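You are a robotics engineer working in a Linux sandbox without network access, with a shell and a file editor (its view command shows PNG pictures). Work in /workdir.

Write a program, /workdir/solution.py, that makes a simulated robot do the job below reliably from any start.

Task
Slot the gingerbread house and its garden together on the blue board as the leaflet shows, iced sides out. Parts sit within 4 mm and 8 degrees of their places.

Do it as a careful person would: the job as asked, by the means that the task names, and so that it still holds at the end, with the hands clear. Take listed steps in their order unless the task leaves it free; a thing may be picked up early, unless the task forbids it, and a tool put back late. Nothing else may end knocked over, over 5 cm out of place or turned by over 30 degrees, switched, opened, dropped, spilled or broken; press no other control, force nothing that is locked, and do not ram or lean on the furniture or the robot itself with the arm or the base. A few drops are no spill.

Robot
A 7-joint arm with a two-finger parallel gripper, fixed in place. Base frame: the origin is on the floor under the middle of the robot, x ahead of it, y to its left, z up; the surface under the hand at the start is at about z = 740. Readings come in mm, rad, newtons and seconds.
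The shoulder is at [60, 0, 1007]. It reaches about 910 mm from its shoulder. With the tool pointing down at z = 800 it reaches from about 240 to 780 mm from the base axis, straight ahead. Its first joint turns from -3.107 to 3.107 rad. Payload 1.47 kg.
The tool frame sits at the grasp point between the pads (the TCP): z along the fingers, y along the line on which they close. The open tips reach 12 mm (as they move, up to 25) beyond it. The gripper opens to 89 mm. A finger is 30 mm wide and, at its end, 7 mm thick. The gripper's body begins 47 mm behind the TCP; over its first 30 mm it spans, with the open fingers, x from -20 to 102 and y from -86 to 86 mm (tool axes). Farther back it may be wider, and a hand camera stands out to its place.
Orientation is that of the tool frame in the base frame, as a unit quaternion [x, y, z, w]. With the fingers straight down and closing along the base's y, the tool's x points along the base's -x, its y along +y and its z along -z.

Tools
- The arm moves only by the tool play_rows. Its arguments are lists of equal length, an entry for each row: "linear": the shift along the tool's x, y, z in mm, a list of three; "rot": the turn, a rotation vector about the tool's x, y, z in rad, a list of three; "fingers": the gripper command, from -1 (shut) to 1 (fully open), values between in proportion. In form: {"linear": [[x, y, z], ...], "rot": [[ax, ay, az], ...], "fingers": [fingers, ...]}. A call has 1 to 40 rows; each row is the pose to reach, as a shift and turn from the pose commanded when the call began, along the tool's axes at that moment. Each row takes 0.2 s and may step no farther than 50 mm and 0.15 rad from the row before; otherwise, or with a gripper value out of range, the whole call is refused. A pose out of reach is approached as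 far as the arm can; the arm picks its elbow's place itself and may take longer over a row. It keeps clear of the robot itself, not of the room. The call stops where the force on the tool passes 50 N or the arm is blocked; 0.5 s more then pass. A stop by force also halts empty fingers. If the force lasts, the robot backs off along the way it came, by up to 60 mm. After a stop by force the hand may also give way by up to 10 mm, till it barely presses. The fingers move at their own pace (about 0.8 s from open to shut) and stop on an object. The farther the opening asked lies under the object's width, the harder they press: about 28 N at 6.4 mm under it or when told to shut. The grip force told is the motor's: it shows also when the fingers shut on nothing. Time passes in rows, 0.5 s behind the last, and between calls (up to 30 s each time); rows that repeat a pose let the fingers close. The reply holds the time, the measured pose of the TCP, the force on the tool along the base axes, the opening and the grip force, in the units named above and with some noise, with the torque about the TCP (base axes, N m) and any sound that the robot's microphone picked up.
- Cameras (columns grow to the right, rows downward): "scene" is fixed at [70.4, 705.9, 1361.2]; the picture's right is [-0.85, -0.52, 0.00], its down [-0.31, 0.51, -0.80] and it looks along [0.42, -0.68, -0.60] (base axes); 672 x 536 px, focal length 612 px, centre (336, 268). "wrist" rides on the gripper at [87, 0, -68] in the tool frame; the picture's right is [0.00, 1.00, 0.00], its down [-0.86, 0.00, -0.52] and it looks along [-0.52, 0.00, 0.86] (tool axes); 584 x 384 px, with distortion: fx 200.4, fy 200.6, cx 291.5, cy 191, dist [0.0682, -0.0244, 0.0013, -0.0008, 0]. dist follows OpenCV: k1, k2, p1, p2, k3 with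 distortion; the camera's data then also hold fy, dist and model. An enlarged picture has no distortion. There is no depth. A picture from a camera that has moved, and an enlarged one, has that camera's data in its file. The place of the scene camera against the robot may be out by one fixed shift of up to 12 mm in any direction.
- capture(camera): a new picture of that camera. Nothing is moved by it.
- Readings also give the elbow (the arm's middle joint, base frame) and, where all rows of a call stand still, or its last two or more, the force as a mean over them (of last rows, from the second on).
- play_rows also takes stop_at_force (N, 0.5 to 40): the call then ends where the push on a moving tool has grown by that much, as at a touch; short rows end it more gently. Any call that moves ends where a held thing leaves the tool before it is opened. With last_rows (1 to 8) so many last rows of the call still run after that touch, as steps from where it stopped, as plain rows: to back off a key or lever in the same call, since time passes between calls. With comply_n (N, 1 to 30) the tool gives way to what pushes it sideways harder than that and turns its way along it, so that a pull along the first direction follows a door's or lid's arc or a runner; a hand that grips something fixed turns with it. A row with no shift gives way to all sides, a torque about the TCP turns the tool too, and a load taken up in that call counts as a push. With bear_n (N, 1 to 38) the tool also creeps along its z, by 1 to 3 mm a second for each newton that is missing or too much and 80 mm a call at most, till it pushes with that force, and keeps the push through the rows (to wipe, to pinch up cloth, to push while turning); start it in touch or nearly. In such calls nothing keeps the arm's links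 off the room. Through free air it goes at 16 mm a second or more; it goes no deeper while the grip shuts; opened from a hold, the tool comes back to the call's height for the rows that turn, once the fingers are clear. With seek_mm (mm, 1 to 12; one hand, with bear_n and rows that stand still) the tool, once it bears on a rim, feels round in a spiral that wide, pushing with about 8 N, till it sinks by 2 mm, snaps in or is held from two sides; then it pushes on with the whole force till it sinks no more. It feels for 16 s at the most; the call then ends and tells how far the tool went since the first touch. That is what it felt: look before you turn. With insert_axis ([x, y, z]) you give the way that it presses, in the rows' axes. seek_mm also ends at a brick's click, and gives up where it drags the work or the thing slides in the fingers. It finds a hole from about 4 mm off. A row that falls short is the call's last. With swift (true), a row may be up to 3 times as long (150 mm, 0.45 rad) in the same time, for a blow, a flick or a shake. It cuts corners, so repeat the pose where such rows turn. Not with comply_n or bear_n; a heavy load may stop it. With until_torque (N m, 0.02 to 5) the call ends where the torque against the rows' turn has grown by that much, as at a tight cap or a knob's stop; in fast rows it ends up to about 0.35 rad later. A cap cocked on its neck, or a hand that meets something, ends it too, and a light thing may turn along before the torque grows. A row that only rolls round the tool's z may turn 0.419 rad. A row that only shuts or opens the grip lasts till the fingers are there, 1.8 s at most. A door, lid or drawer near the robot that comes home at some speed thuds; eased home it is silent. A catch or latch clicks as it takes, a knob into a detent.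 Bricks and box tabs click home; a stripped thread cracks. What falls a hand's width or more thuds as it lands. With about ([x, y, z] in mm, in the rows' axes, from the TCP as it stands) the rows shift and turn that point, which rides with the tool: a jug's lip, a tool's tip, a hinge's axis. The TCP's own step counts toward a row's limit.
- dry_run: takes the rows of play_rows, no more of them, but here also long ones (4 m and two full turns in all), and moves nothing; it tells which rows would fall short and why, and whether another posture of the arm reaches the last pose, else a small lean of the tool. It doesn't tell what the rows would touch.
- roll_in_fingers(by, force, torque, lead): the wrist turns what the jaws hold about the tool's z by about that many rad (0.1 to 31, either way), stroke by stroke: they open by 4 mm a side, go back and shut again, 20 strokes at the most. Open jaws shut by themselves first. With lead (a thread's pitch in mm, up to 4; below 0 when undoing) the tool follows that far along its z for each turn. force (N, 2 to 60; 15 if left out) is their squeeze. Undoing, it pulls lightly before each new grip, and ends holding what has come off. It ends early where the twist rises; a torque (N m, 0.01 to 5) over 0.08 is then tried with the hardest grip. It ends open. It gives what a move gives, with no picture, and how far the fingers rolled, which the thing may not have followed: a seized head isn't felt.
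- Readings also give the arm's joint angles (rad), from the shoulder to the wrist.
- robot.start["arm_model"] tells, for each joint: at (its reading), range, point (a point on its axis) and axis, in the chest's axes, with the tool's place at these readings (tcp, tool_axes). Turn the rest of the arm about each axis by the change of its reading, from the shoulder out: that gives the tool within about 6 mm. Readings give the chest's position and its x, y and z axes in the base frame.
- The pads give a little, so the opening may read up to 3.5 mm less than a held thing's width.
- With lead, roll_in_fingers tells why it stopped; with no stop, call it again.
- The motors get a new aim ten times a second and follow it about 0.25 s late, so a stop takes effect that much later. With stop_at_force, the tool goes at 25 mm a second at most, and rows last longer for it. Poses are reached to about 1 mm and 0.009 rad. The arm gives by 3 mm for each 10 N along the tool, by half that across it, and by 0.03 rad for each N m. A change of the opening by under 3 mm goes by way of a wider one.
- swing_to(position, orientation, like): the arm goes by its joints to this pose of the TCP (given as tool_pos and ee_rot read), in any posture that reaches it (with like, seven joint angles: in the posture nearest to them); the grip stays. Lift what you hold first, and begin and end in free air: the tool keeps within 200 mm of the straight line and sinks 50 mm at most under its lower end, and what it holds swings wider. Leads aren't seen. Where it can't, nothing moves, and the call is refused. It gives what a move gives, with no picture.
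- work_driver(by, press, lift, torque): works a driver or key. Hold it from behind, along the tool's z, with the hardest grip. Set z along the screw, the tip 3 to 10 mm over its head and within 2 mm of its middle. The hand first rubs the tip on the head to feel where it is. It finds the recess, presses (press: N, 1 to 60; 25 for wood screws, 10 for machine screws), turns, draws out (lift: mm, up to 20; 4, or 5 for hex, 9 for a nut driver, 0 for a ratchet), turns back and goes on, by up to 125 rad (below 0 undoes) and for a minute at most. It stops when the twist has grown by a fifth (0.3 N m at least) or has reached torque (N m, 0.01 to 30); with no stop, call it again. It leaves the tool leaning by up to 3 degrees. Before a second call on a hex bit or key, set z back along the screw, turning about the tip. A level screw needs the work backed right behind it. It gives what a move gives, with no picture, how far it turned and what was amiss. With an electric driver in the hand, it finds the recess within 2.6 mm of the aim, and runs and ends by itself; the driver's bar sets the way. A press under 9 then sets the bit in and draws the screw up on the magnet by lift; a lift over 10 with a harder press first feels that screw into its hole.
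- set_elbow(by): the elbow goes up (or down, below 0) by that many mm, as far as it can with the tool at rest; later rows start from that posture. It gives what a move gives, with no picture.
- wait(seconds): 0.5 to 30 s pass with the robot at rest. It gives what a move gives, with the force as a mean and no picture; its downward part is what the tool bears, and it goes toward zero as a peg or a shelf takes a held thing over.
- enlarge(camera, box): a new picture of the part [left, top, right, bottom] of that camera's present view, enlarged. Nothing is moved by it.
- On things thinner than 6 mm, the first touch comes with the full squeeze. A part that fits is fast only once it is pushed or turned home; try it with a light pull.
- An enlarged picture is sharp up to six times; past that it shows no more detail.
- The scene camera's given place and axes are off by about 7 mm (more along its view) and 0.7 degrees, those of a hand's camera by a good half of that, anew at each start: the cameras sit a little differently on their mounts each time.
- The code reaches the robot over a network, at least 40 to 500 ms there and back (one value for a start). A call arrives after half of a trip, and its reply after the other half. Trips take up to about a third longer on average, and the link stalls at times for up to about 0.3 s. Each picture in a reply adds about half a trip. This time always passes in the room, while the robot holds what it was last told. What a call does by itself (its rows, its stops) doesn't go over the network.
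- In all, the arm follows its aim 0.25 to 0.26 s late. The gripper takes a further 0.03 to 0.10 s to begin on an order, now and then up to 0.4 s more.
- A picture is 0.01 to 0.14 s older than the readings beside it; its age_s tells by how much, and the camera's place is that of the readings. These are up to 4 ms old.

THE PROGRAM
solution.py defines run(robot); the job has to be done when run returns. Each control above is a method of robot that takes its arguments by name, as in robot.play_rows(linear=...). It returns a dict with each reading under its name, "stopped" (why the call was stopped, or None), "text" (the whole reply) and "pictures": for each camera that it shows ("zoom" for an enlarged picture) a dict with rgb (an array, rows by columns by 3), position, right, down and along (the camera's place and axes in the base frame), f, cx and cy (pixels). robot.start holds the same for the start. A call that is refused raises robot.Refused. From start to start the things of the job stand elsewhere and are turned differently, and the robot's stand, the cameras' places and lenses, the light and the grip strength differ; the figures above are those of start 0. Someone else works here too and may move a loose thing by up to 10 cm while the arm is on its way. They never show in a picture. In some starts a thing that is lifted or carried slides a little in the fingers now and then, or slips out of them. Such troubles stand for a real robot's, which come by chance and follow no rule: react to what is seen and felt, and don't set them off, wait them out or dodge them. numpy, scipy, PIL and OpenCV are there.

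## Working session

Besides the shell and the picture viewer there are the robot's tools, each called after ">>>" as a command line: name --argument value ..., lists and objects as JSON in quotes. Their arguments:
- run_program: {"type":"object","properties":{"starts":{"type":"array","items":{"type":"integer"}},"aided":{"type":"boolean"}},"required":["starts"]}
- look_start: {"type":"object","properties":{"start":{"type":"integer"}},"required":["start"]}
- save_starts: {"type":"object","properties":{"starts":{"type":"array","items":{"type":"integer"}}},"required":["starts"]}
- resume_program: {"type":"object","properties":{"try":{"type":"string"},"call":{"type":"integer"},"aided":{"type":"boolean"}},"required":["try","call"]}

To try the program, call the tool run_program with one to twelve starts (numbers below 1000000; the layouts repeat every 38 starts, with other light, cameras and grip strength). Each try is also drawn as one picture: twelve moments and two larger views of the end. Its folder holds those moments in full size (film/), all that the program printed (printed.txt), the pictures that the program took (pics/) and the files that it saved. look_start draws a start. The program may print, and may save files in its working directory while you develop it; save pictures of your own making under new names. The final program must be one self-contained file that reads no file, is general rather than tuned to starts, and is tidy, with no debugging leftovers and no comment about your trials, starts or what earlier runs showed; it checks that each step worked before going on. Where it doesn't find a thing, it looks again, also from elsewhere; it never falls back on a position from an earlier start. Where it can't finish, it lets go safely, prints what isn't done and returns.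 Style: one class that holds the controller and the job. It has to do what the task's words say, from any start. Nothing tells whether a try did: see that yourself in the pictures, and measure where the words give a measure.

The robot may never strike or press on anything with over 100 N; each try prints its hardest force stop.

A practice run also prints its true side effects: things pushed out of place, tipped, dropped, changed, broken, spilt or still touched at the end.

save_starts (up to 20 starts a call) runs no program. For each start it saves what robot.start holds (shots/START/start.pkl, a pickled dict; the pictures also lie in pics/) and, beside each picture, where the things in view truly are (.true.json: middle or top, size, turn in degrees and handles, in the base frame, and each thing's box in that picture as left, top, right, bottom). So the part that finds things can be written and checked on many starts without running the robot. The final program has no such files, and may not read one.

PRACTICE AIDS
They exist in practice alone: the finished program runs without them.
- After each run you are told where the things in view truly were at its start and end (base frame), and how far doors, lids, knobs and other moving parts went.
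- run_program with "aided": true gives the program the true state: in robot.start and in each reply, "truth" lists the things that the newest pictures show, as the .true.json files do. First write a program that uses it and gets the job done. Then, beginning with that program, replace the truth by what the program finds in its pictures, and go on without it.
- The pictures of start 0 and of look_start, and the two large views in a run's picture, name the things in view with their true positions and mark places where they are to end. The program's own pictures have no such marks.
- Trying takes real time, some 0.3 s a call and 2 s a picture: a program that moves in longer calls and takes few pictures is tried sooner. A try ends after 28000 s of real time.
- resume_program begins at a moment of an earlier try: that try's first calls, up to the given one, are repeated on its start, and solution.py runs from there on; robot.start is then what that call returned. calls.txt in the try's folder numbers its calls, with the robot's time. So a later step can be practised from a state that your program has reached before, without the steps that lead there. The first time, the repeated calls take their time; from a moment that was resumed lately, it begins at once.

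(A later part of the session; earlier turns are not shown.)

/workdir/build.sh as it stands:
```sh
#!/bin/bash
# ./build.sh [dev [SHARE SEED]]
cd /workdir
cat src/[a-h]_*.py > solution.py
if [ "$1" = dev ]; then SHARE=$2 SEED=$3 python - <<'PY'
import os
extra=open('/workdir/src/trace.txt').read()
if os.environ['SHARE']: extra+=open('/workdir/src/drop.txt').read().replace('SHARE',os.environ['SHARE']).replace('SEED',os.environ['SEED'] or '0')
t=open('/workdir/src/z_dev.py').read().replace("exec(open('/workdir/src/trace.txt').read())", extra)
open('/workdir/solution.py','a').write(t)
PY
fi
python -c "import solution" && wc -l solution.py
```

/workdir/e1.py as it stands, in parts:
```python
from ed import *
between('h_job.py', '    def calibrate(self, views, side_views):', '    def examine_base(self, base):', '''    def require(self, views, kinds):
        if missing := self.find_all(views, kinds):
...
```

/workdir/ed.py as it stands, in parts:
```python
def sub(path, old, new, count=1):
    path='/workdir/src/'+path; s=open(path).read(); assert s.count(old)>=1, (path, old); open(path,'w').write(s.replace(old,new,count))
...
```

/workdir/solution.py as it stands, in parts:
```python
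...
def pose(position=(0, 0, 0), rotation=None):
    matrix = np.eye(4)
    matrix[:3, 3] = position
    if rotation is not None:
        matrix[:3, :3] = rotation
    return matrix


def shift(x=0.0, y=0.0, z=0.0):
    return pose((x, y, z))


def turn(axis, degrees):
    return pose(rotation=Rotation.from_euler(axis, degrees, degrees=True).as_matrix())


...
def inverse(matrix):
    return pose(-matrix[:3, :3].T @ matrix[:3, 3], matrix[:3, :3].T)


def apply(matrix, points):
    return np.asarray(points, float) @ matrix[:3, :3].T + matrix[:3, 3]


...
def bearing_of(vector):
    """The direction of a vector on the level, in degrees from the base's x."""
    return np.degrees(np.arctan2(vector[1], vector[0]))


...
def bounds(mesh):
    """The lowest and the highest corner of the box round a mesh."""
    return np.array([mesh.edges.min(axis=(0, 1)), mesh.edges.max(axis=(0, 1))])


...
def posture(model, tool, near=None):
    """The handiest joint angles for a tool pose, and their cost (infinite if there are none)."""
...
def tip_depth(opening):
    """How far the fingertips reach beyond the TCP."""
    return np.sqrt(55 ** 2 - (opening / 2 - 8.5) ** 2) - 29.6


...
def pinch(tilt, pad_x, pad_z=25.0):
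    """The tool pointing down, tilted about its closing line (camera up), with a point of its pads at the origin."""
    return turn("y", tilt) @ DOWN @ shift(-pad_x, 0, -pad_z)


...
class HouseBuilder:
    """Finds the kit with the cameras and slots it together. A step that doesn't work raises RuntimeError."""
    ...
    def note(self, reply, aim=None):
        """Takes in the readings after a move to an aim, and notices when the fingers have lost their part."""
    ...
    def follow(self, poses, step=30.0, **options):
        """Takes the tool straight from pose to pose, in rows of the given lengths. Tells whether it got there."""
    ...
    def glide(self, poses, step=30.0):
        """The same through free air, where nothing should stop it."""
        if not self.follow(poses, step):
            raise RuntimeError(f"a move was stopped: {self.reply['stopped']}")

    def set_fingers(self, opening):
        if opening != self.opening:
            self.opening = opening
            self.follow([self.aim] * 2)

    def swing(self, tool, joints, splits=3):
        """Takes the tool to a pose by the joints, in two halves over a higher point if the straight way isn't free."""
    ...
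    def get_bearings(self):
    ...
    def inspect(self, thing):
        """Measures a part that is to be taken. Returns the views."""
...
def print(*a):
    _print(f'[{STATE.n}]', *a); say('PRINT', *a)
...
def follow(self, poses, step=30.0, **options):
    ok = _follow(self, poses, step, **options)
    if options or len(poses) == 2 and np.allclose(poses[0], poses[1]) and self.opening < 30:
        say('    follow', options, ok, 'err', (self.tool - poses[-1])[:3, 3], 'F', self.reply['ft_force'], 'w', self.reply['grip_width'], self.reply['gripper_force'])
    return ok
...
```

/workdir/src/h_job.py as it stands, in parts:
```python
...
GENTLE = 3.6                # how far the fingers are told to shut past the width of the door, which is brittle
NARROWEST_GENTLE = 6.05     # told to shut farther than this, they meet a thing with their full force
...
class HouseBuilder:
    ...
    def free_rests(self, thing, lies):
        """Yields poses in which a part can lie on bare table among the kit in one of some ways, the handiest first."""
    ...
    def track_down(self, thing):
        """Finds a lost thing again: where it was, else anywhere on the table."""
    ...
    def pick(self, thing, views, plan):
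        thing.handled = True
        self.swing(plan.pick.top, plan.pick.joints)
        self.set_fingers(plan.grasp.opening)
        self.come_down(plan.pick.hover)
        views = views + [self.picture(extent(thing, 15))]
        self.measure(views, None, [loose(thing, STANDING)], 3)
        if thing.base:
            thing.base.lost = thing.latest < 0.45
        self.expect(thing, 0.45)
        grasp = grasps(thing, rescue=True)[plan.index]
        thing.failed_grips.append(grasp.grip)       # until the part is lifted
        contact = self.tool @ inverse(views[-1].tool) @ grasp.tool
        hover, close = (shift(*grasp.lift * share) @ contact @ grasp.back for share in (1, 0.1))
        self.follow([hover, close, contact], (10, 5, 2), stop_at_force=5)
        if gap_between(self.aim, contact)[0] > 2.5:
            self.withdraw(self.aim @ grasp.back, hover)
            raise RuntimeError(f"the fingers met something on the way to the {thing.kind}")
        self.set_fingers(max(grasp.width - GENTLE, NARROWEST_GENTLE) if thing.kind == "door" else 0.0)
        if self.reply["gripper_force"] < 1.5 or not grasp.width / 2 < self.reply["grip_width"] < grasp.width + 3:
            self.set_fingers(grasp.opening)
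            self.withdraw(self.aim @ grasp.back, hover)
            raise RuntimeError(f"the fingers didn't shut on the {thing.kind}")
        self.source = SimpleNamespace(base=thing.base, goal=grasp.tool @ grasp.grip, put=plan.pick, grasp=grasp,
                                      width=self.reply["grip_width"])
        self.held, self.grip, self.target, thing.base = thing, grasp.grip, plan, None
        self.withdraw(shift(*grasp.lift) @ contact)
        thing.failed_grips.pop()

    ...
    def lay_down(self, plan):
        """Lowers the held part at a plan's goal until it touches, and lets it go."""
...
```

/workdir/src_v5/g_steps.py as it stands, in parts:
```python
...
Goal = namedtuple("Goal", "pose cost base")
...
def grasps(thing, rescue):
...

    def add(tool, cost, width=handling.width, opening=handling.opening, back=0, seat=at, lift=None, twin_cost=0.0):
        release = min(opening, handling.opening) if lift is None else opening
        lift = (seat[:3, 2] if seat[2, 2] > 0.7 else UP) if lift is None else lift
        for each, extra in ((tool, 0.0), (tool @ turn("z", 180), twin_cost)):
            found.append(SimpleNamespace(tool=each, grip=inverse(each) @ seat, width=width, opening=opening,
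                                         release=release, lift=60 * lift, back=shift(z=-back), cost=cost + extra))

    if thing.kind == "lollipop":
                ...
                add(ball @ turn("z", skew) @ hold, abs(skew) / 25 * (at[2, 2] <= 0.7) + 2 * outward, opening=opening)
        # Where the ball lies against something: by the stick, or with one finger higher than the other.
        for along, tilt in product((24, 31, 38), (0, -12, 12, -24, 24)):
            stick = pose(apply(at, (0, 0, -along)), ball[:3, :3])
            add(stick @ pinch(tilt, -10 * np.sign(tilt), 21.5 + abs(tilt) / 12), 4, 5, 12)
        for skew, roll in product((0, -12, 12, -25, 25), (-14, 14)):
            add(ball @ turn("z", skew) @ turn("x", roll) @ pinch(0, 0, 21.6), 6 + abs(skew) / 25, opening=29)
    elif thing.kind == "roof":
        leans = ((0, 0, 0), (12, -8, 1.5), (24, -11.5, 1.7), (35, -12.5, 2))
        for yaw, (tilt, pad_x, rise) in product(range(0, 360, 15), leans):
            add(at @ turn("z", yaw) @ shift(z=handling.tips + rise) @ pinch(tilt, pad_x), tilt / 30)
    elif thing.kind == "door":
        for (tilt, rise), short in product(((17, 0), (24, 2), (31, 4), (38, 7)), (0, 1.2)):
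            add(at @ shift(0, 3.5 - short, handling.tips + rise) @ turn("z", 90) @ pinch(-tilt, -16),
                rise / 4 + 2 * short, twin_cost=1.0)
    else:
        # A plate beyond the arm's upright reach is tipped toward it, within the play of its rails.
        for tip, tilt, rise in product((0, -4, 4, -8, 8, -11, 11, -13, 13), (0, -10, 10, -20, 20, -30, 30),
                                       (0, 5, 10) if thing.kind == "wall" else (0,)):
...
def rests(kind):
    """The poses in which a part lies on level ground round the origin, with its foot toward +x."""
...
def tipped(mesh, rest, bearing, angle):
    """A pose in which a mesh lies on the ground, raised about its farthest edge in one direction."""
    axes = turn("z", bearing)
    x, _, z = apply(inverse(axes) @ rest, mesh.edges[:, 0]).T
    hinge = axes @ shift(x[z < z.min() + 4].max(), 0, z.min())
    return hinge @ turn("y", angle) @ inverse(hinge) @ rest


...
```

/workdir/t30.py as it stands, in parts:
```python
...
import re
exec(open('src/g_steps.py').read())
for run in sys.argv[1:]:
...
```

View /workdir/v/a.jpg

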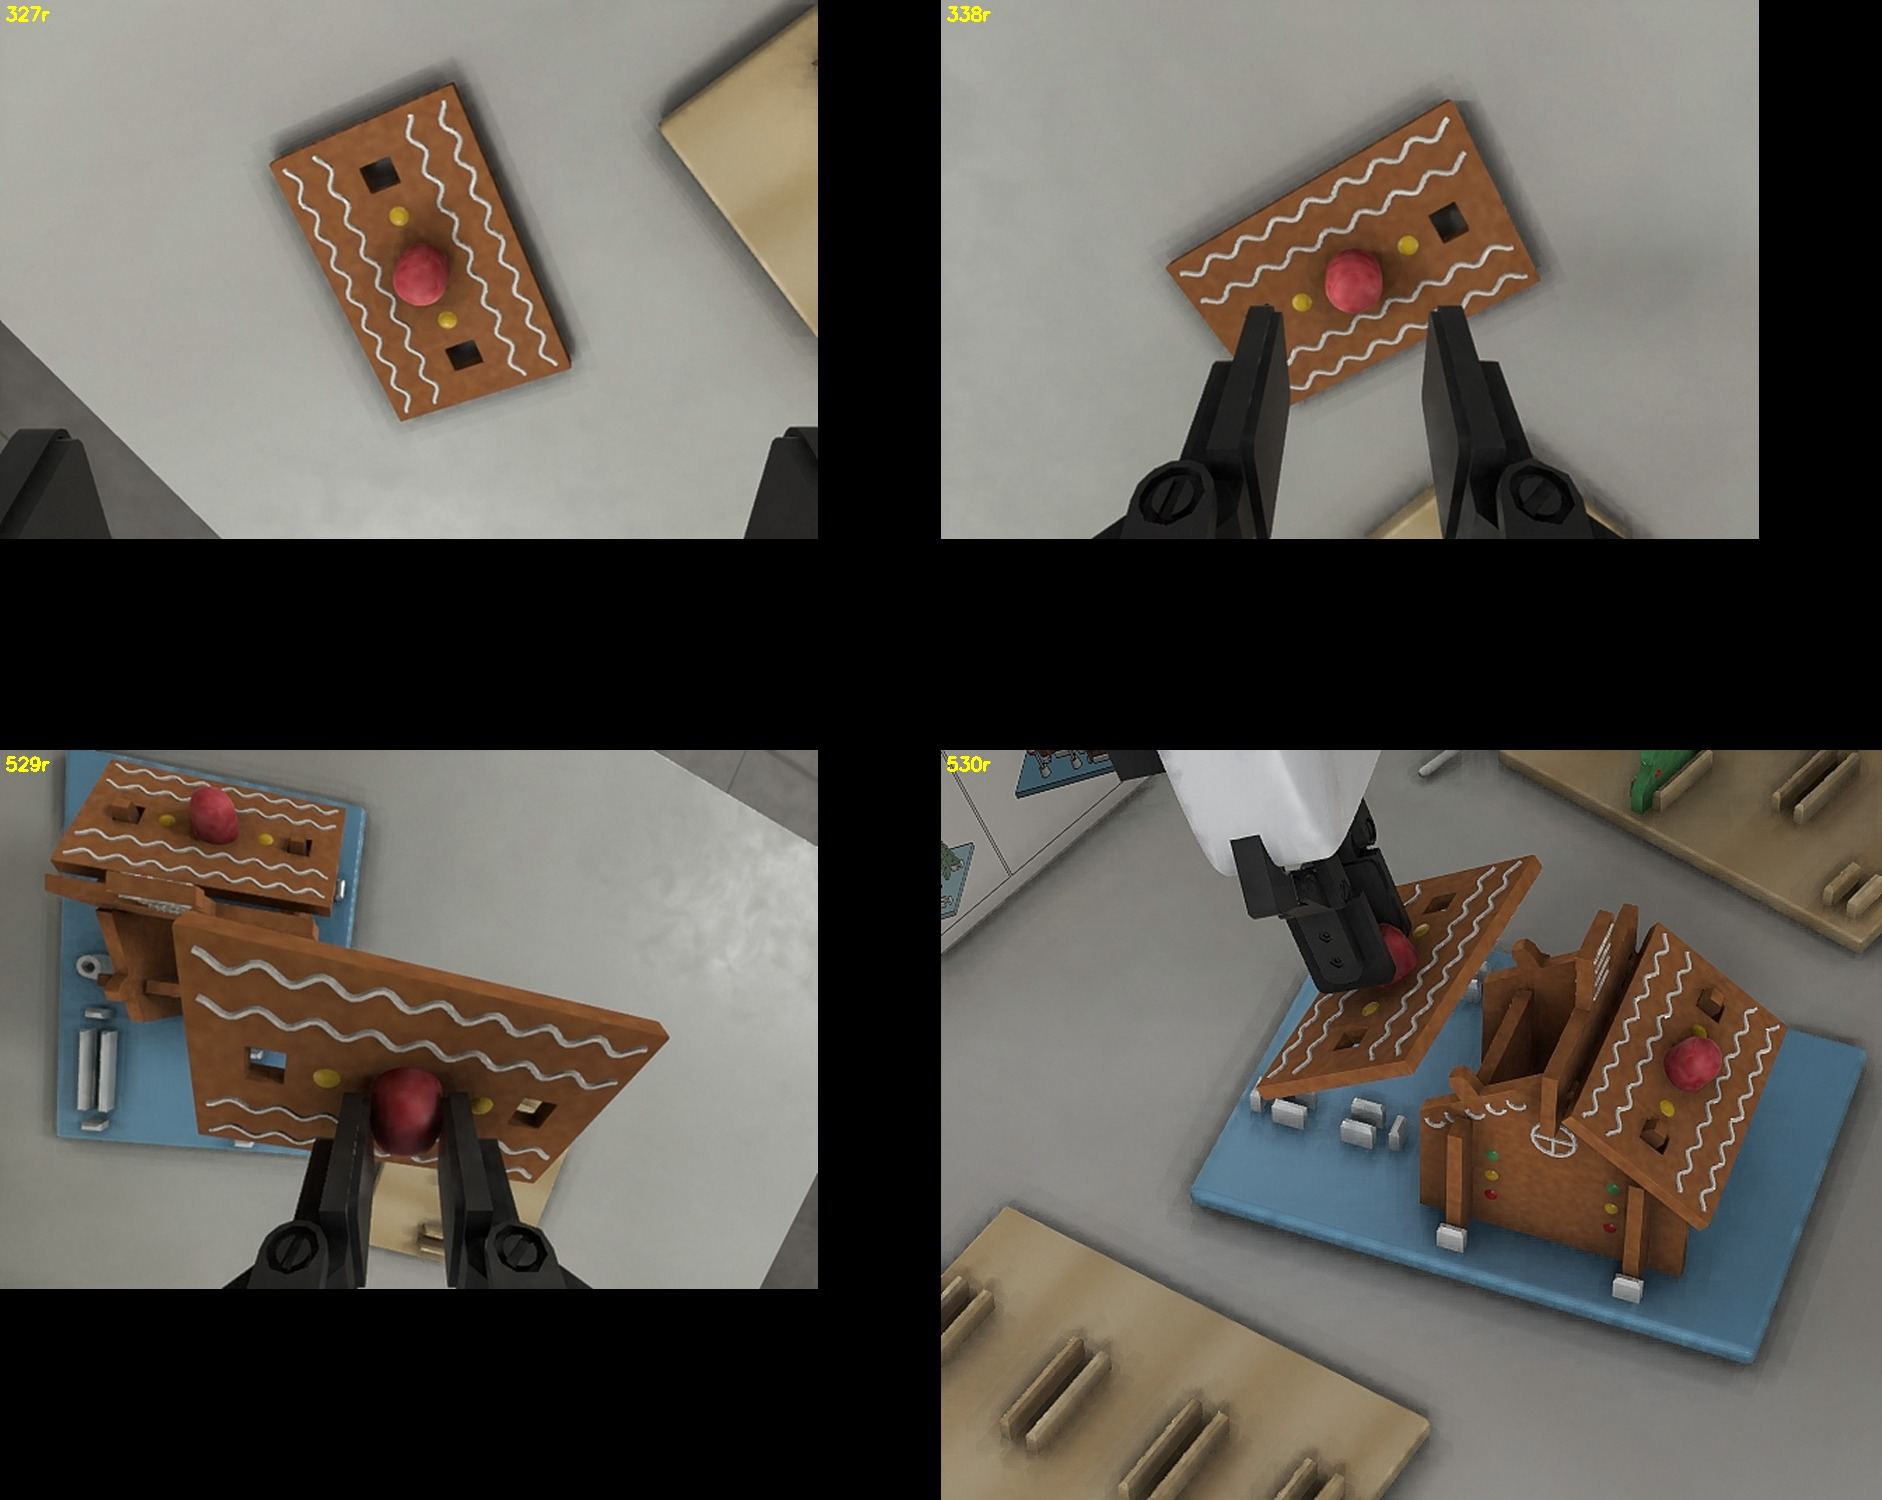

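```bash
cd /workdir; ./build.sh; cat >> solution.py <<'E'


def run(robot):
    np.set_printoptions(precision=2, suppress=True, linewidth=200)
    b = HouseBuilder(robot); b.get_bearings()
    roof = min((t for t in b.things if t.kind == "roof"), key=lambda t: np.linalg.norm(t.pose[:2, 3]))
    views = b.inspect(roof)
    def truth():
        return min(([x['centre'], x.get('tilt')] for x in b.reply.get('truth') or [] if 'roof' in x['name']), key=lambda c: np.linalg.norm(np.array(c[0]) - roof.pose[:3, 3]), default=None)
    print('table', b.table, 'roof', roof.pose[:3, 3])
    at = shift(*roof.pose[:2, 3], 740) @ turn("z", bearing_of(roof.pose[:, 0]))
    yaws = sorted(range(0, 360, 90), key=lambda y: posture(b.model, at @ turn("z", y) @ shift(z=10) @ pinch(0, 0))[1])[:2]
    tool = lambda z, yaw=yaws[0], tilt=0, px=0: at @ turn("z", yaw) @ shift(z=z) @ pinch(tilt, px)
    top = tool(200); b.swing(top, posture(b.model, top)[0]); b.set_fingers(33)
    for yaw in yaws:
        b.glide([tool(40, yaw)])
        b.follow([tool(15, yaw), tool(2, yaw)], (5, 1), stop_at_force=2)
        b.note(robot.wait(seconds=1), b.aim)
        print('touch yaw', yaw, 'tool z', b.tool[2, 3], 'tip z over table', b.tool[2, 3] - tip_depth(33) - 740, b.reply['ft_force'], truth())
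        b.glide([tool(40, yaw)])
    for z in (8, 12, 14, 15.5, 17, 18.5, 20, 21.5):
        b.glide([tool(40)]); b.follow([tool(z + 3), tool(z)], (5, 1), stop_at_force=5)
        z0 = b.tool[2, 3]
        b.set_fingers(0); w0 = b.reply['grip_width']
        b.follow([tool(z + 12)], 3); r1 = (b.reply['grip_width'], truth(), b.reply['stopped'])
        b.note(robot.wait(seconds=6), b.aim); r2 = (b.reply['grip_width'], truth())
        print('tips', z, 'real %.1f' % (z0 - tip_depth(21) - 740), 'w', w0, r1, r2)
        b.follow([tool(z + 0.5)], 2, stop_at_force=4) if r2[0] > 10 else None
        b.set_fingers(33)
    b.glide([tool(150)])
E
python -c "import solution"
```

```text
1942 solution.py
```

>>> run_program --starts '[76]' --aided true

```text
start 76: the program ran to its end; ended at 186 s after 94 calls; force stops 1, the hardest at 50 N; side effects: none; picture: runs/036_start76/film.png
truly, at the start (base frame, mm): house board middle [583.0, 97.0, 754.0], turned -90.0 degrees; gingerbread side wall middle [475.0, 346.0, 784.0], turned -93.0 degrees; gingerbread gable middle [591.0, 339.0, 800.0], turned -93.0 degrees; gingerbread roof panel middle [318.0, 260.0, 753.0], turned -144.0 degrees; striped lollipop middle [362.0, 86.0, 748.0], turned 49.0 degrees; gingerbread side wall middle [531.0, 342.0, 784.0], turned -93.0 degrees; gingerbread gable middle [652.0, 335.0, 800.0], turned -93.0 degrees; gingerbread roof panel middle [517.0, -364.0, 753.0], turned 126.0 degrees; striped lollipop middle [406.0, -36.0, 748.0], turned -145.0 degrees; chimney ridge middle [485.0, -180.0, 784.0], turned -83.0 degrees; biscuit door middle [422.0, -134.0, 775.0], turned -83.0 degrees; gingerbread fence middle [432.0, -217.0, 770.0], turned -83.0 degrees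; short tree half middle [540.0, -134.0, 780.0], turned -83.0 degrees; tall tree half middle [549.0, -213.0, 792.0], turned -83.0 degrees; biscuit rack middle [564.0, 340.0, 751.0], turned -93.0 degrees; biscuit rack middle [518.0, -176.0, 753.0], turned -83.0 degrees
truly, at the end (base frame, mm): house board middle [583.0, 97.0, 754.0], turned -90.0 degrees; gingerbread side wall middle [475.0, 346.0, 784.0], turned -93.0 degrees; gingerbread gable middle [591.0, 339.0, 800.0], turned -93.0 degrees; gingerbread roof panel middle [318.0, 260.0, 753.0], turned -144.0 degrees; striped lollipop middle [362.0, 86.0, 748.0], turned 49.0 degrees; gingerbread side wall middle [531.0, 342.0, 784.0], turned -93.0 degrees; gingerbread gable middle [652.0, 335.0, 800.0], turned -93.0 degrees; gingerbread roof panel middle [517.0, -364.0, 753.0], turned 126.0 degrees; striped lollipop middle [406.0, -36.0, 748.0], turned -145.0 degrees; chimney ridge middle [485.0, -180.0, 784.0], turned -83.0 degrees; biscuit door middle [422.0, -134.0, 775.0], turned -83.0 degrees; gingerbread fence middle [432.0, -217.0, 770.0], turned -83.0 degrees; short tree half middle [540.0, -134.0, 780.0], turned -83.0 degrees; biscuit rack middle [564.0, 340.0, 751.0], turned -93.0 degrees
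table 740.7091280213269 roof [318.42 260.09 740.09]
touch yaw 180 tool z 771.6 tip z over table 6.784928558348838 [-0.1, -0.7, -1.3] [[318.0, 260.0, 753.0], 0]
touch yaw 90 tool z 771.8 tip z over table 6.98492855834877 [-0.1, 0.6, -0.1] [[318.0, 260.0, 753.0], 0]
tips 8 real 7.2 w 20.8 (20.8, [[319.0, 260.0, 765.0], 0], None) (20.8, [[319.0, 260.0, 765.0], 0])
tips 12 real 11.7 w 20.6 (20.6, [[319.0, 261.0, 766.0], 0], None) (20.6, [[319.0, 261.0, 765.0], 0])
tips 14 real 13.5 w 19.8 (19.8, [[320.0, 261.0, 766.0], 0], None) (19.8, [[320.0, 261.0, 765.0], 0])
tips 15.5 real 14.8 w 19.9 (19.9, [[319.0, 260.0, 765.0], 0], None) (19.9, [[319.0, 260.0, 765.0], 0])
tips 17 real 16.6 w 19.8 (19.8, [[319.0, 261.0, 765.0], 0], None) (19.8, [[319.0, 261.0, 765.0], 0])
tips 18.5 real 18.0 w 0.2 (0.2, [[319.0, 261.0, 753.0], 0], None) (0.2, [[319.0, 261.0, 753.0], 0])
tips 20 real 19.1 w 0.0 (0.0, [[318.0, 260.0, 753.0], 0], 'stopped in row 4: the held thing left the tool; the commanded pose is now the measured one') (0.0, [[318.0, 260.0, 753.0], 0])
tips 21.5 real 21.8 w 0.2 (0.2, [[318.0, 260.0, 753.0], 0], 'stopped in row 4: the held thing left the tool; the commanded pose is now the measured one') (0.2, [[318.0, 260.0, 753.0], 0])
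```

```bash
cd /workdir; cat > e2.py <<'E'
from ed import *
sub('g_steps.py', '''    def add(tool, cost, width=handling.width, opening=handling.opening, back=0, seat=at, lift=None, twin_cost=0.0):
''', '''    def add(tool, cost, width=handling.width, opening=handling.opening, back=0, seat=at, lift=None, twin_cost=0.0,
            sink=0):
''')
sub('g_steps.py', '''                                         release=release, lift=60 * lift, back=shift(z=-back), cost=cost + extra))
''', '''                                         release=release, lift=60 * lift, back=shift(z=-back), cost=cost + extra,
                                         sink=sink))
''')
sub('g_steps.py', '''        leans = ((0, 0, 0), (12, -8, 1.5), (24, -11.5, 1.7), (35, -12.5, 2))
''', '''        # The sweet on the roof is short, so the fingertips sink on beside it until they touch.
        leans = ((0, 0, 0), (12, -8, 1.5), (24, -11.5, 1.7), (35, -12.5, 2))
''')
sub('g_steps.py', '''@ pinch(tilt, pad_x), tilt / 30)''', '''@ pinch(tilt, pad_x), tilt / 8, sink=6)''')
sub('h_job.py', '''        self.set_fingers(max(grasp.width - GENTLE, NARROWEST_GENTLE) if''', '''        standing = grasp.tool @ grasp.grip
        if grasp.sink:
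            self.follow([shift(*-grasp.sink * standing[:3, 2]) @ contact], 1, stop_at_force=2)
            grasp.grip = inverse(self.aim) @ contact @ grasp.grip
        self.set_fingers(max(grasp.width - GENTLE, NARROWEST_GENTLE) if''')
sub('h_job.py', '''SimpleNamespace(base=thing.base, goal=grasp.tool @ grasp.grip, put=plan.pick, grasp=grasp,''', '''SimpleNamespace(base=thing.base, goal=standing, put=plan.pick, grasp=grasp,''')
E
python e2.py; ./build.sh; cat >> solution.py <<'E'


def run(robot):
    np.set_printoptions(precision=2, suppress=True, linewidth=200)
    b = HouseBuilder(robot); b.get_bearings()
    roofs = [t for t in b.things if t.kind == "roof"]
    gables = [t for t in b.things if t.kind == "gable"]
    for thing, angle, bearings in ((roofs[0], 60, (90, 270)), (roofs[1], 40, (90, 270)), (gables[0], 60, (90, 270)), (gables[1], 60, (0, 180))):
        views = b.inspect(thing)
        goals = [Goal(tipped(thing.mesh, rest, bearing_of(rest[:, 0 if thing.kind == 'roof' else 2]) + k, angle), 0, None) for rest in b.free_rests(thing, rests(thing.kind)) for k in bearings]
        plan = b.plan(thing, goals)
        print(thing.kind, thing.pose[:2, 3], angle, plan and (plan.goal[:3, 3], plan.grasp.width, 'centre height %.0f' % (apply(plan.goal, bounds(thing.mesh).mean(axis=0))[2] - b.table)))
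        if plan:
            b.pick(thing, views, plan); print(' width', b.reply['grip_width'], 'grip', inverse(b.grip)[:3, 3]); b.lay_down(plan); b.track_down(thing)
E
python -c "import solution"
```

```text
1949 solution.py
```

>>> run_program --starts '[76]' --aided true

```text
start 76: the program ran to its end; ended at 356 s after 217 calls; force stops 0; side effects: none; picture: runs/037_start76/film.png
truly, at the start (base frame, mm): house board middle [583.0, 97.0, 754.0], turned -90.0 degrees; gingerbread side wall middle [475.0, 346.0, 784.0], turned -93.0 degrees; gingerbread gable middle [591.0, 339.0, 800.0], turned -93.0 degrees; gingerbread roof panel middle [318.0, 260.0, 753.0], turned -144.0 degrees; striped lollipop middle [362.0, 86.0, 748.0], turned 49.0 degrees; gingerbread side wall middle [531.0, 342.0, 784.0], turned -93.0 degrees; gingerbread gable middle [652.0, 335.0, 800.0], turned -93.0 degrees; gingerbread roof panel middle [517.0, -364.0, 753.0], turned 126.0 degrees; striped lollipop middle [406.0, -36.0, 748.0], turned -145.0 degrees; chimney ridge middle [485.0, -180.0, 784.0], turned -83.0 degrees; biscuit door middle [422.0, -134.0, 775.0], turned -83.0 degrees; gingerbread fence middle [432.0, -217.0, 770.0], turned -83.0 degrees; short tree half middle [540.0, -134.0, 780.0], turned -83.0 degrees; tall tree half middle [549.0, -213.0, 792.0], turned -83.0 degrees; biscuit rack middle [564.0, 340.0, 751.0], turned -93.0 degrees; biscuit rack middle [518.0, -176.0, 753.0], turned -83.0 degrees
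truly, at the end (base frame, mm): house board middle [583.0, 97.0, 754.0], turned -90.0 degrees; gingerbread side wall middle [475.0, 346.0, 784.0], turned -93.0 degrees; gingerbread gable middle [638.0, -388.0, 743.0], turned 137.0 degrees; gingerbread roof panel middle [330.0, 352.0, 753.0], turned -88.0 degrees; striped lollipop middle [362.0, 86.0, 748.0], turned 49.0 degrees; gingerbread side wall middle [531.0, 342.0, 784.0], turned -93.0 degrees; gingerbread gable middle [369.0, 215.0, 743.0], turned 30.0 degrees; gingerbread roof panel middle [321.0, -349.0, 753.0], turned -48.0 degrees; striped lollipop middle [406.0, -36.0, 748.0], turned -145.0 degrees; chimney ridge middle [485.0, -180.0, 784.0], turned -83.0 degrees; biscuit door middle [422.0, -134.0, 775.0], turned -83.0 degrees; gingerbread fence middle [432.0, -217.0, 770.0], turned -83.0 degrees; biscuit rack middle [564.0, 340.0, 751.0], turned -93.0 degrees; biscuit rack middle [518.0, -176.0, 753.0], turned -83.0 degrees
roof [ 517.75 -364.03] 60 (array([ 336.12, -333.96,  793.23]), 21, 'centre height 59')
 width 20.3 grip [-0.17  0.06 31.38]
roof [318.3  260.17] 40 (array([339.88, 351.66, 779.83]), 21, 'centre height 49')
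 width 20.9 grip [ 0.41 -0.34 31.55]
gable [592.14 338.58] 60 (array([ 613.15, -428.54,  795.1 ]), 7, 'centre height 54')
 width 6.8 grip [ 6.5   0.   89.75]
gable [653.46 335.02] 60 (array([396.76, 163.37, 743.14]), 7, 'centre height 45')
 width 6.8 grip [ 0.  0. 85.]
```

```bash
cd /workdir; ./build.sh dev; (python t5.py $(seq 0 2 37) > f1.txt 2>&1 & python t5.py $(seq 1 2 37) > f2.txt 2>&1; wait); head -c 2500 f1.txt; echo; grep -ci -E "none|error|exc" f1.txt f2.txt
```

```text
2077 solution.py
0 [583.  97.] -90 door:4.8(23,23)1s loll:4.3(39,41)1s 6s
2 [476. -26.] -15 door:4.7(24,24)1s loll:4.1(39,40)1s 11s
4 [540. -50.] -90 door:4.7(23,23)1s loll:4.3(32,49)0s loll:4.2(23,57)1s 6s
6 [414. -79.] 15 door:4.5(23,23)1s loll:5.9(39,42)2s 12s
8 [460.  22.] -14 door:4.5(24,24)1s lollSTOP[ 416. -273.]:5.1(8,16)9s 13s
10 [510. -60.] -23 door:4.4(23,23)1s roof:4.5(24,30)0s loll:5.1(48,45)1s 5s
12 [542. -14.] -95 door:4.6(23,23)1s lollSTOP[481. 409.]:0.9(0,0)10s lollSTOP[479. 406.]:4.0(15,11)2s 15s
14 [622.  58.] 2 gabl:5.7(13,0)0s door:5.7(24,24)1s loll:6.9(31,49)2s 6s
16 [588.   4.] -87 door:4.4(23,24)1s lollSTOP[ 467. -187.]:1.7(23,23)1s lollSTOP[ 467. -187.]:0.7(15,15)4s 8s
18 [512.   8.] -5 door:4.7(23,23)1s lollSTOP[419. 341.]:4.3(8,7)8s 12s
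20 [424.  -2.] 29 door:4.4(23,23)1s 11s
22 [466.  90.] -5 door:4.6(23,23)1s lollSTOP[ 377. -308.]:1.3(0,0)1s 5s
24 [468. -43.] 174 door:4.5(23,23)1s lollSTOP[374. 340.]:0.0(0,0)4s 8s
26 [489. -85.] -2 door:4.6(23,24)1s loll:4.9(48,34)1s 13s
28 [ 536. -114.] -91 door:4.7(23,23)1s loll:4.8(48,44)1s 6s
30 [460. -26.] -166 door:4.7(23,23)1s 4s
32 [405. -11.] 10 door:4.7(23,23)1s roof:5.2(23,10)6s loll:4.8(23,57)1s lollSTOP[651.  82.]:0.0(0,0)2s 12s
34 [568.  36.] 176 door:4.4(23,23)1s lollSTOP[379. 319.]:0.2(8,7)3s 7s
36 [544.  23.] 167 door:4.4(23,23)1s lollSTOP[ 441. -140.]:2.2(15,15)3s 6s

f1.txt:0
f2.txt:0
```

```bash
cd /workdir; grep -c "sink" solution.py; grep -c FAKE solution.py; wc -l solution.py; grep roof f2.txt | cut -c1-150
```

```text
6
0
2077 solution.py
3 [528. -48.] 17 door:4.4(23,23)1s roof:5.5(24,30)0s 4s
9 [376. -54.] 4 door:4.5(23,23)1s roof:5.7(23,18)6s loll:4.2(31,49)1s lollSTOP[330. 355.]:1.7(23,23)4s 14s
21 [527.  58.] -164 door:4.8(23,23)1s roof:4.6(23,13)0s 5s
37 [611.  -5.] -180 door:4.5(23,24)1s roof:5.7(35,0)0s lollSTOP[526. 385.]:1.0(15,15)1s 5s
```

>>> run_program --starts '[81,85,34,88,90,91]' --aided true

```text
start 81: the program ran to its end; ended at 1863 s after 1057 calls; force stops 0; side effects: none; picture: runs/038_start81/film.png
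truly, at the start (base frame, mm): house board middle [477.0, -43.0, 754.0], turned 13.0 degrees; gingerbread side wall middle [442.0, 197.0, 784.0], turned -88.0 degrees; gingerbread gable middle [559.0, 200.0, 800.0], turned -88.0 degrees; gingerbread roof panel middle [647.0, 377.0, 753.0], turned -105.0 degrees; striped lollipop middle [643.0, -246.0, 748.0], turned -16.0 degrees; gingerbread side wall middle [499.0, 198.0, 784.0], turned -88.0 degrees; gingerbread gable middle [620.0, 202.0, 800.0], turned -88.0 degrees; gingerbread roof panel middle [521.0, -465.0, 753.0], turned 93.0 degrees; striped lollipop middle [633.0, -404.0, 748.0], turned 137.0 degrees; chimney ridge middle [477.0, -307.0, 784.0], turned -95.0 degrees; biscuit door middle [425.0, -249.0, 775.0], turned -95.0 degrees; gingerbread fence middle [418.0, -331.0, 770.0], turned -95.0 degrees; short tree half middle [541.0, -272.0, 780.0], turned -95.0 degrees; tall tree half middle [533.0, -352.0, 792.0], turned -95.0 degrees; biscuit rack middle [510.0, -310.0, 753.0], turned -95.0 degrees
truly, at the end (base frame, mm): house board middle [477.0, -43.0, 754.0], turned 13.0 degrees; gingerbread side wall middle [404.0, -37.0, 786.0], turned -77.0 degrees; gingerbread gable middle [452.0, -66.0, 802.0], turned 13.0 degrees; gingerbread roof panel middle [398.0, -38.0, 840.0], turned 14.0 degrees; striped lollipop middle [428.0, -124.0, 786.0], turned 177.0 degrees; gingerbread side wall middle [482.0, -19.0, 786.0], turned 103.0 degrees; gingerbread gable middle [433.0, 11.0, 802.0], turned -167.0 degrees; gingerbread roof panel middle [487.0, -17.0, 840.0], turned -166.0 degrees; striped lollipop middle [499.0, -106.0, 786.0], turned 173.0 degrees; chimney ridge middle [443.0, -27.0, 866.0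], turned 104.0 degrees; gingerbread fence middle [566.0, -90.0, 772.0], turned 14.0 degrees; short tree half middle [552.0, 10.0, 782.0], turned -167.0 degrees; tall tree half middle [552.0, 10.0, 794.0], turned 103.0 degrees; biscuit rack middle [529.0, 199.0, 751.0], turned -88.0 degrees; biscuit rack middle [510.0, -310.0, 753.0], turned -95.0 degrees
[70] Part 2: the wall slipped out of the fingers
[120] Part 3: the gable slipped out of the fingers
[185] Part 3: the gable isn't where it was
[379] Part 7: the roof wouldn't go in
[469] Part 7: the roof wouldn't go in
[563] Part 7: the roof wouldn't go in
[655] Part 7: the roof wouldn't go in
[695] Part 7: the fingers didn't shut on the roof
[704] Part 7: the roof isn't where it was
[964] Part 12: the lollipop doesn't sit in its place
[1051] The house and its garden stand.

start 85: the program ran to its end; ended at 797 s after 407 calls; force stops 0; side effects: none; picture: runs/038_start85/film.png
truly, at the start (base frame, mm): house board middle [376.0, -54.0, 754.0], turned 4.0 degrees; gingerbread side wall middle [427.0, 167.0, 784.0], turned -92.0 degrees; gingerbread gable middle [544.0, 162.0, 800.0], turned -92.0 degrees; gingerbread roof panel middle [436.0, 433.0, 753.0], turned 124.0 degrees; striped lollipop middle [548.0, -80.0, 748.0], turned -51.0 degrees; gingerbread side wall middle [484.0, 165.0, 784.0], turned -92.0 degrees; gingerbread gable middle [605.0, 160.0, 800.0], turned -92.0 degrees; gingerbread roof panel middle [455.0, -542.0, 753.0], turned -91.0 degrees; striped lollipop middle [717.0, -327.0, 748.0], turned 139.0 degrees; chimney ridge middle [526.0, -319.0, 784.0], turned -100.0 degrees; biscuit door middle [479.0, -257.0, 775.0], turned -100.0 degrees; gingerbread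 fence middle [465.0, -339.0, 770.0], turned -100.0 degrees; short tree half middle [592.0, -290.0, 780.0], turned -100.0 degrees; tall tree half middle [579.0, -369.0, 792.0], turned -100.0 degrees; biscuit rack middle [517.0, 163.0, 751.0], turned -92.0 degrees; leaflet middle [856.0, 3.0, 873.0], turned -94.0 degrees
truly, at the end (base frame, mm): house board middle [376.0, -54.0, 754.0], turned 4.0 degrees; gingerbread side wall middle [305.0, -36.0, 786.0], turned -86.0 degrees; gingerbread gable middle [347.0, -73.0, 802.0], turned 4.0 degrees; gingerbread roof panel middle [298.0, -37.0, 840.0], turned -176.0 degrees; striped lollipop middle [315.0, -126.0, 786.0], turned -146.0 degrees; gingerbread side wall middle [385.0, -30.0, 786.0], turned 94.0 degrees; gingerbread gable middle [341.0, 7.0, 802.0], turned -176.0 degrees; gingerbread roof panel middle [390.0, -28.0, 840.0], turned 4.0 degrees; striped lollipop middle [388.0, -120.0, 786.0], turned 67.0 degrees; chimney ridge middle [344.0, -32.0, 866.0], turned 94.0 degrees; gingerbread fence middle [457.0, -114.0, 772.0], turned 4.0 degrees; short tree half middle [460.0, -13.0, 782.0], turned -176.0 degrees; tall tree half middle [459.0, -13.0, 794.0], turned 94.0 degrees; biscuit rack middle [517.0, 163.0, 751.0], turned -92.0 degrees
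[407] The house and its garden stand.

start 34: the program ran to its end; ended at 765 s after 433 calls; force stops 0; side effects: none; picture: runs/038_start34/film.png
truly, at the start (base frame, mm): house board middle [568.0, 36.0, 754.0], turned 176.0 degrees; gingerbread side wall middle [552.0, 239.0, 784.0], turned -92.0 degrees; gingerbread gable middle [669.0, 235.0, 800.0], turned -92.0 degrees; gingerbread roof panel middle [533.0, 432.0, 753.0], turned -66.0 degrees; striped lollipop middle [468.0, -239.0, 748.0], turned 180.0 degrees; gingerbread side wall middle [609.0, 237.0, 784.0], turned -92.0 degrees; gingerbread gable middle [730.0, 233.0, 800.0], turned -92.0 degrees; gingerbread roof panel middle [403.0, -345.0, 753.0], turned -70.0 degrees; striped lollipop middle [756.0, -65.0, 748.0], turned 142.0 degrees; chimney ridge middle [627.0, -206.0, 784.0], turned -93.0 degrees; biscuit door middle [573.0, -150.0, 775.0], turned -93.0 degrees; gingerbread fence middle [568.0, -233.0, 770.0], turned -93.0 degrees; short tree half middle [689.0, -170.0, 780.0], turned -93.0 degrees; tall tree half middle [685.0, -250.0, 792.0], turned -93.0 degrees; biscuit rack middle [642.0, 236.0, 751.0], turned -92.0 degrees
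truly, at the end (base frame, mm): house board middle [568.0, 36.0, 754.0], turned 176.0 degrees; gingerbread side wall middle [637.0, 10.0, 786.0], turned 86.0 degrees; gingerbread gable middle [601.0, 52.0, 802.0], turned 176.0 degrees; gingerbread roof panel middle [644.0, 10.0, 840.0], turned 176.0 degrees; striped lollipop middle [638.0, 99.0, 786.0], turned -19.0 degrees; gingerbread side wall middle [557.0, 15.0, 786.0], turned -94.0 degrees; gingerbread gable middle [595.0, -28.0, 802.0], turned -4.0 degrees; gingerbread roof panel middle [552.0, 15.0, 840.0], turned -4.0 degrees; striped lollipop middle [568.0, 102.0, 786.0], turned -33.0 degrees; chimney ridge middle [599.0, 13.0, 866.0], turned -94.0 degrees; biscuit door middle [600.0, 60.0, 777.0], turned 176.0 degrees; gingerbread fence middle [496.0, 106.0, 772.0], turned 176.0 degrees; short tree half middle [480.0, 5.0, 782.0], turned 177.0 degrees; tall tree half middle [480.0, 6.0, 794.0], turned -94.0 degrees; biscuit rack middle [642.0, 236.0, 751.0], turned -92.0 degrees; biscuit rack middle [659.0, -208.0, 753.0], turned -93.0 degrees
[432] The house and its garden stand.

start 88: the program ran to its end; ended at 1067 s after 572 calls; force stops 0; side effects: none; picture: runs/038_start88/film.png
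truly, at the start (base frame, mm): house board middle [542.0, -14.0, 754.0], turned -95.0 degrees; gingerbread side wall middle [527.0, 231.0, 784.0], turned -92.0 degrees; gingerbread gable middle [644.0, 227.0, 800.0], turned -92.0 degrees; gingerbread roof panel middle [586.0, 406.0, 753.0], turned 175.0 degrees; striped lollipop middle [738.0, -52.0, 748.0], turned 150.0 degrees; gingerbread side wall middle [584.0, 229.0, 784.0], turned -92.0 degrees; gingerbread gable middle [705.0, 224.0, 800.0], turned -92.0 degrees; gingerbread roof panel middle [485.0, -441.0, 753.0], turned -8.0 degrees; striped lollipop middle [717.0, -347.0, 753.0], turned 38.0 degrees; chimney ridge middle [582.0, -273.0, 784.0], turned -90.0 degrees; biscuit door middle [525.0, -220.0, 775.0], turned -90.0 degrees; gingerbread fence middle [526.0, -303.0, 770.0], turned -90.0 degrees; short tree half middle [642.0, -233.0, 780.0], turned -90.0 degrees; tall tree half middle [643.0, -313.0, 792.0], turned -90.0 degrees
truly, at the end (base frame, mm): house board middle [542.0, -14.0, 754.0], turned -95.0 degrees; gingerbread side wall middle [570.0, 53.0, 786.0], turned 175.0 degrees; gingerbread gable middle [527.0, 17.0, 802.0], turned -95.0 degrees; gingerbread roof panel middle [570.0, 60.0, 840.0], turned -95.0 degrees; striped lollipop middle [481.0, 59.0, 786.0], turned 117.0 degrees; gingerbread side wall middle [563.0, -26.0, 786.0], turned -5.0 degrees; gingerbread gable middle [607.0, 10.0, 802.0], turned 85.0 degrees; gingerbread roof panel middle [562.0, -32.0, 840.0], turned -95.0 degrees; striped lollipop middle [472.0, -14.0, 786.0], turned 167.0 degrees; chimney ridge middle [567.0, 14.0, 866.0], turned 175.0 degrees; biscuit door middle [519.0, 19.0, 777.0], turned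 -95.0 degrees; gingerbread fence middle [469.0, -83.0, 772.0], turned -96.0 degrees; short tree half middle [569.0, -103.0, 782.0], turned 85.0 degrees; tall tree half middle [569.0, -104.0, 794.0], turned 175.0 degrees; leaflet middle [889.0, -62.0, 873.0], turned -92.0 degrees; biscuit rack middle [616.0, -273.0, 753.0], turned -90.0 degrees
[216] Part 7: the fingers didn't shut on the roof
[227] Part 7: the roof isn't where it was
[572] The house and its garden stand.

start 90: the program ran to its end; ended at 739 s after 438 calls; force stops 0; side effects: none; picture: runs/038_start90/film.png
truly, at the start (base frame, mm): house board middle [622.0, 58.0, 754.0], turned 2.0 degrees; gingerbread side wall middle [602.0, 284.0, 784.0], turned -73.0 degrees; gingerbread gable middle [713.0, 319.0, 800.0], turned -73.0 degrees; gingerbread roof panel middle [502.0, 340.0, 753.0], turned 4.0 degrees; striped lollipop middle [393.0, -190.0, 748.0], turned 88.0 degrees; gingerbread side wall middle [656.0, 301.0, 784.0], turned -73.0 degrees; gingerbread gable middle [772.0, 337.0, 800.0], turned -73.0 degrees; gingerbread roof panel middle [529.0, -361.0, 753.0], turned 130.0 degrees; striped lollipop middle [370.0, -67.0, 748.0], turned -39.0 degrees; chimney ridge middle [509.0, -139.0, 784.0], turned -92.0 degrees; biscuit door middle [454.0, -84.0, 775.0], turned -92.0 degrees; gingerbread fence middle [451.0, -167.0, 770.0], turned -92.0 degrees; short tree half middle [571.0, -102.0, 780.0], turned -92.0 degrees; tall tree half middle [568.0, -181.0, 792.0], turned -92.0 degrees; biscuit rack middle [688.0, 311.0, 751.0], turned -73.0 degrees
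truly, at the end (base frame, mm): house board middle [622.0, 58.0, 754.0], turned 2.0 degrees; gingerbread side wall middle [551.0, 78.0, 786.0], turned -88.0 degrees; gingerbread gable middle [592.0, 39.0, 802.0], turned 2.0 degrees; gingerbread roof panel middle [544.0, 78.0, 840.0], turned 2.0 degrees; striped lollipop middle [558.0, -12.0, 786.0], turned -133.0 degrees; gingerbread side wall middle [631.0, 81.0, 786.0], turned 92.0 degrees; gingerbread gable middle [589.0, 119.0, 802.0], turned -178.0 degrees; gingerbread roof panel middle [636.0, 82.0, 840.0], turned -178.0 degrees; striped lollipop middle [630.0, -10.0, 786.0], turned -92.0 degrees; chimney ridge middle [591.0, 80.0, 866.0], turned 92.0 degrees; biscuit door middle [592.0, 32.0, 777.0], turned 2.0 degrees; gingerbread fence middle [700.0, -6.0, 772.0], turned 2.0 degrees; short tree half middle [707.0, 95.0, 782.0], turned -178.0 degrees; tall tree half middle [707.0, 96.0, 794.0], turned 92.0 degrees; biscuit rack middle [685.0, 310.0, 751.0], turned -73.0 degrees; leaflet middle [947.0, 116.0, 873.0], turned -91.0 degrees
[438] The house and its garden stand.

start 91: the program ran to its end; ended at 891 s after 452 calls; force stops 0; side effects: none; picture: runs/038_start91/film.png
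truly, at the start (base frame, mm): house board middle [500.0, -58.0, 754.0], turned -98.0 degrees; gingerbread side wall middle [491.0, 215.0, 784.0], turned -86.0 degrees; gingerbread gable middle [608.0, 224.0, 800.0], turned -86.0 degrees; gingerbread roof panel middle [507.0, 430.0, 753.0], turned -136.0 degrees; striped lollipop middle [698.0, -314.0, 748.0], turned -24.0 degrees; gingerbread side wall middle [548.0, 219.0, 784.0], turned -86.0 degrees; gingerbread gable middle [669.0, 228.0, 800.0], turned -86.0 degrees; gingerbread roof panel middle [582.0, -558.0, 753.0], turned -81.0 degrees; striped lollipop middle [408.0, -417.0, 748.0], turned -36.0 degrees; chimney ridge middle [509.0, -338.0, 784.0], turned -88.0 degrees; biscuit door middle [450.0, -287.0, 775.0], turned -88.0 degrees; gingerbread fence middle [453.0, -370.0, 770.0], turned -88.0 degrees; short tree half middle [567.0, -295.0, 780.0], turned -88.0 degrees; tall tree half middle [571.0, -375.0, 792.0], turned -88.0 degrees; biscuit rack middle [581.0, 222.0, 751.0], turned -86.0 degrees
truly, at the end (base frame, mm): house board middle [497.0, -57.0, 754.0], turned -97.0 degrees; gingerbread side wall middle [527.0, 9.0, 786.0], turned 173.0 degrees; gingerbread gable middle [483.0, -26.0, 802.0], turned -97.0 degrees; gingerbread roof panel middle [528.0, 15.0, 840.0], turned -97.0 degrees; striped lollipop middle [429.0, -55.0, 786.0], turned 109.0 degrees; gingerbread side wall middle [517.0, -71.0, 786.0], turned -7.0 degrees; gingerbread gable middle [563.0, -36.0, 802.0], turned 83.0 degrees; gingerbread roof panel middle [516.0, -77.0, 840.0], turned -97.0 degrees; striped lollipop middle [437.0, 15.0, 786.0], turned 54.0 degrees; chimney ridge middle [523.0, -31.0, 866.0], turned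 173.0 degrees; biscuit door middle [475.0, -24.0, 777.0], turned -98.0 degrees; gingerbread fence middle [422.0, -124.0, 772.0], turned -98.0 degrees; short tree half middle [521.0, -147.0, 782.0], turned 83.0 degrees; tall tree half middle [521.0, -147.0, 794.0], turned -7.0 degrees; biscuit rack middle [581.0, 222.0, 751.0], turned -86.0 degrees
[381] Part 12: the lollipop doesn't sit in its place
[452] The house and its garden stand.
```

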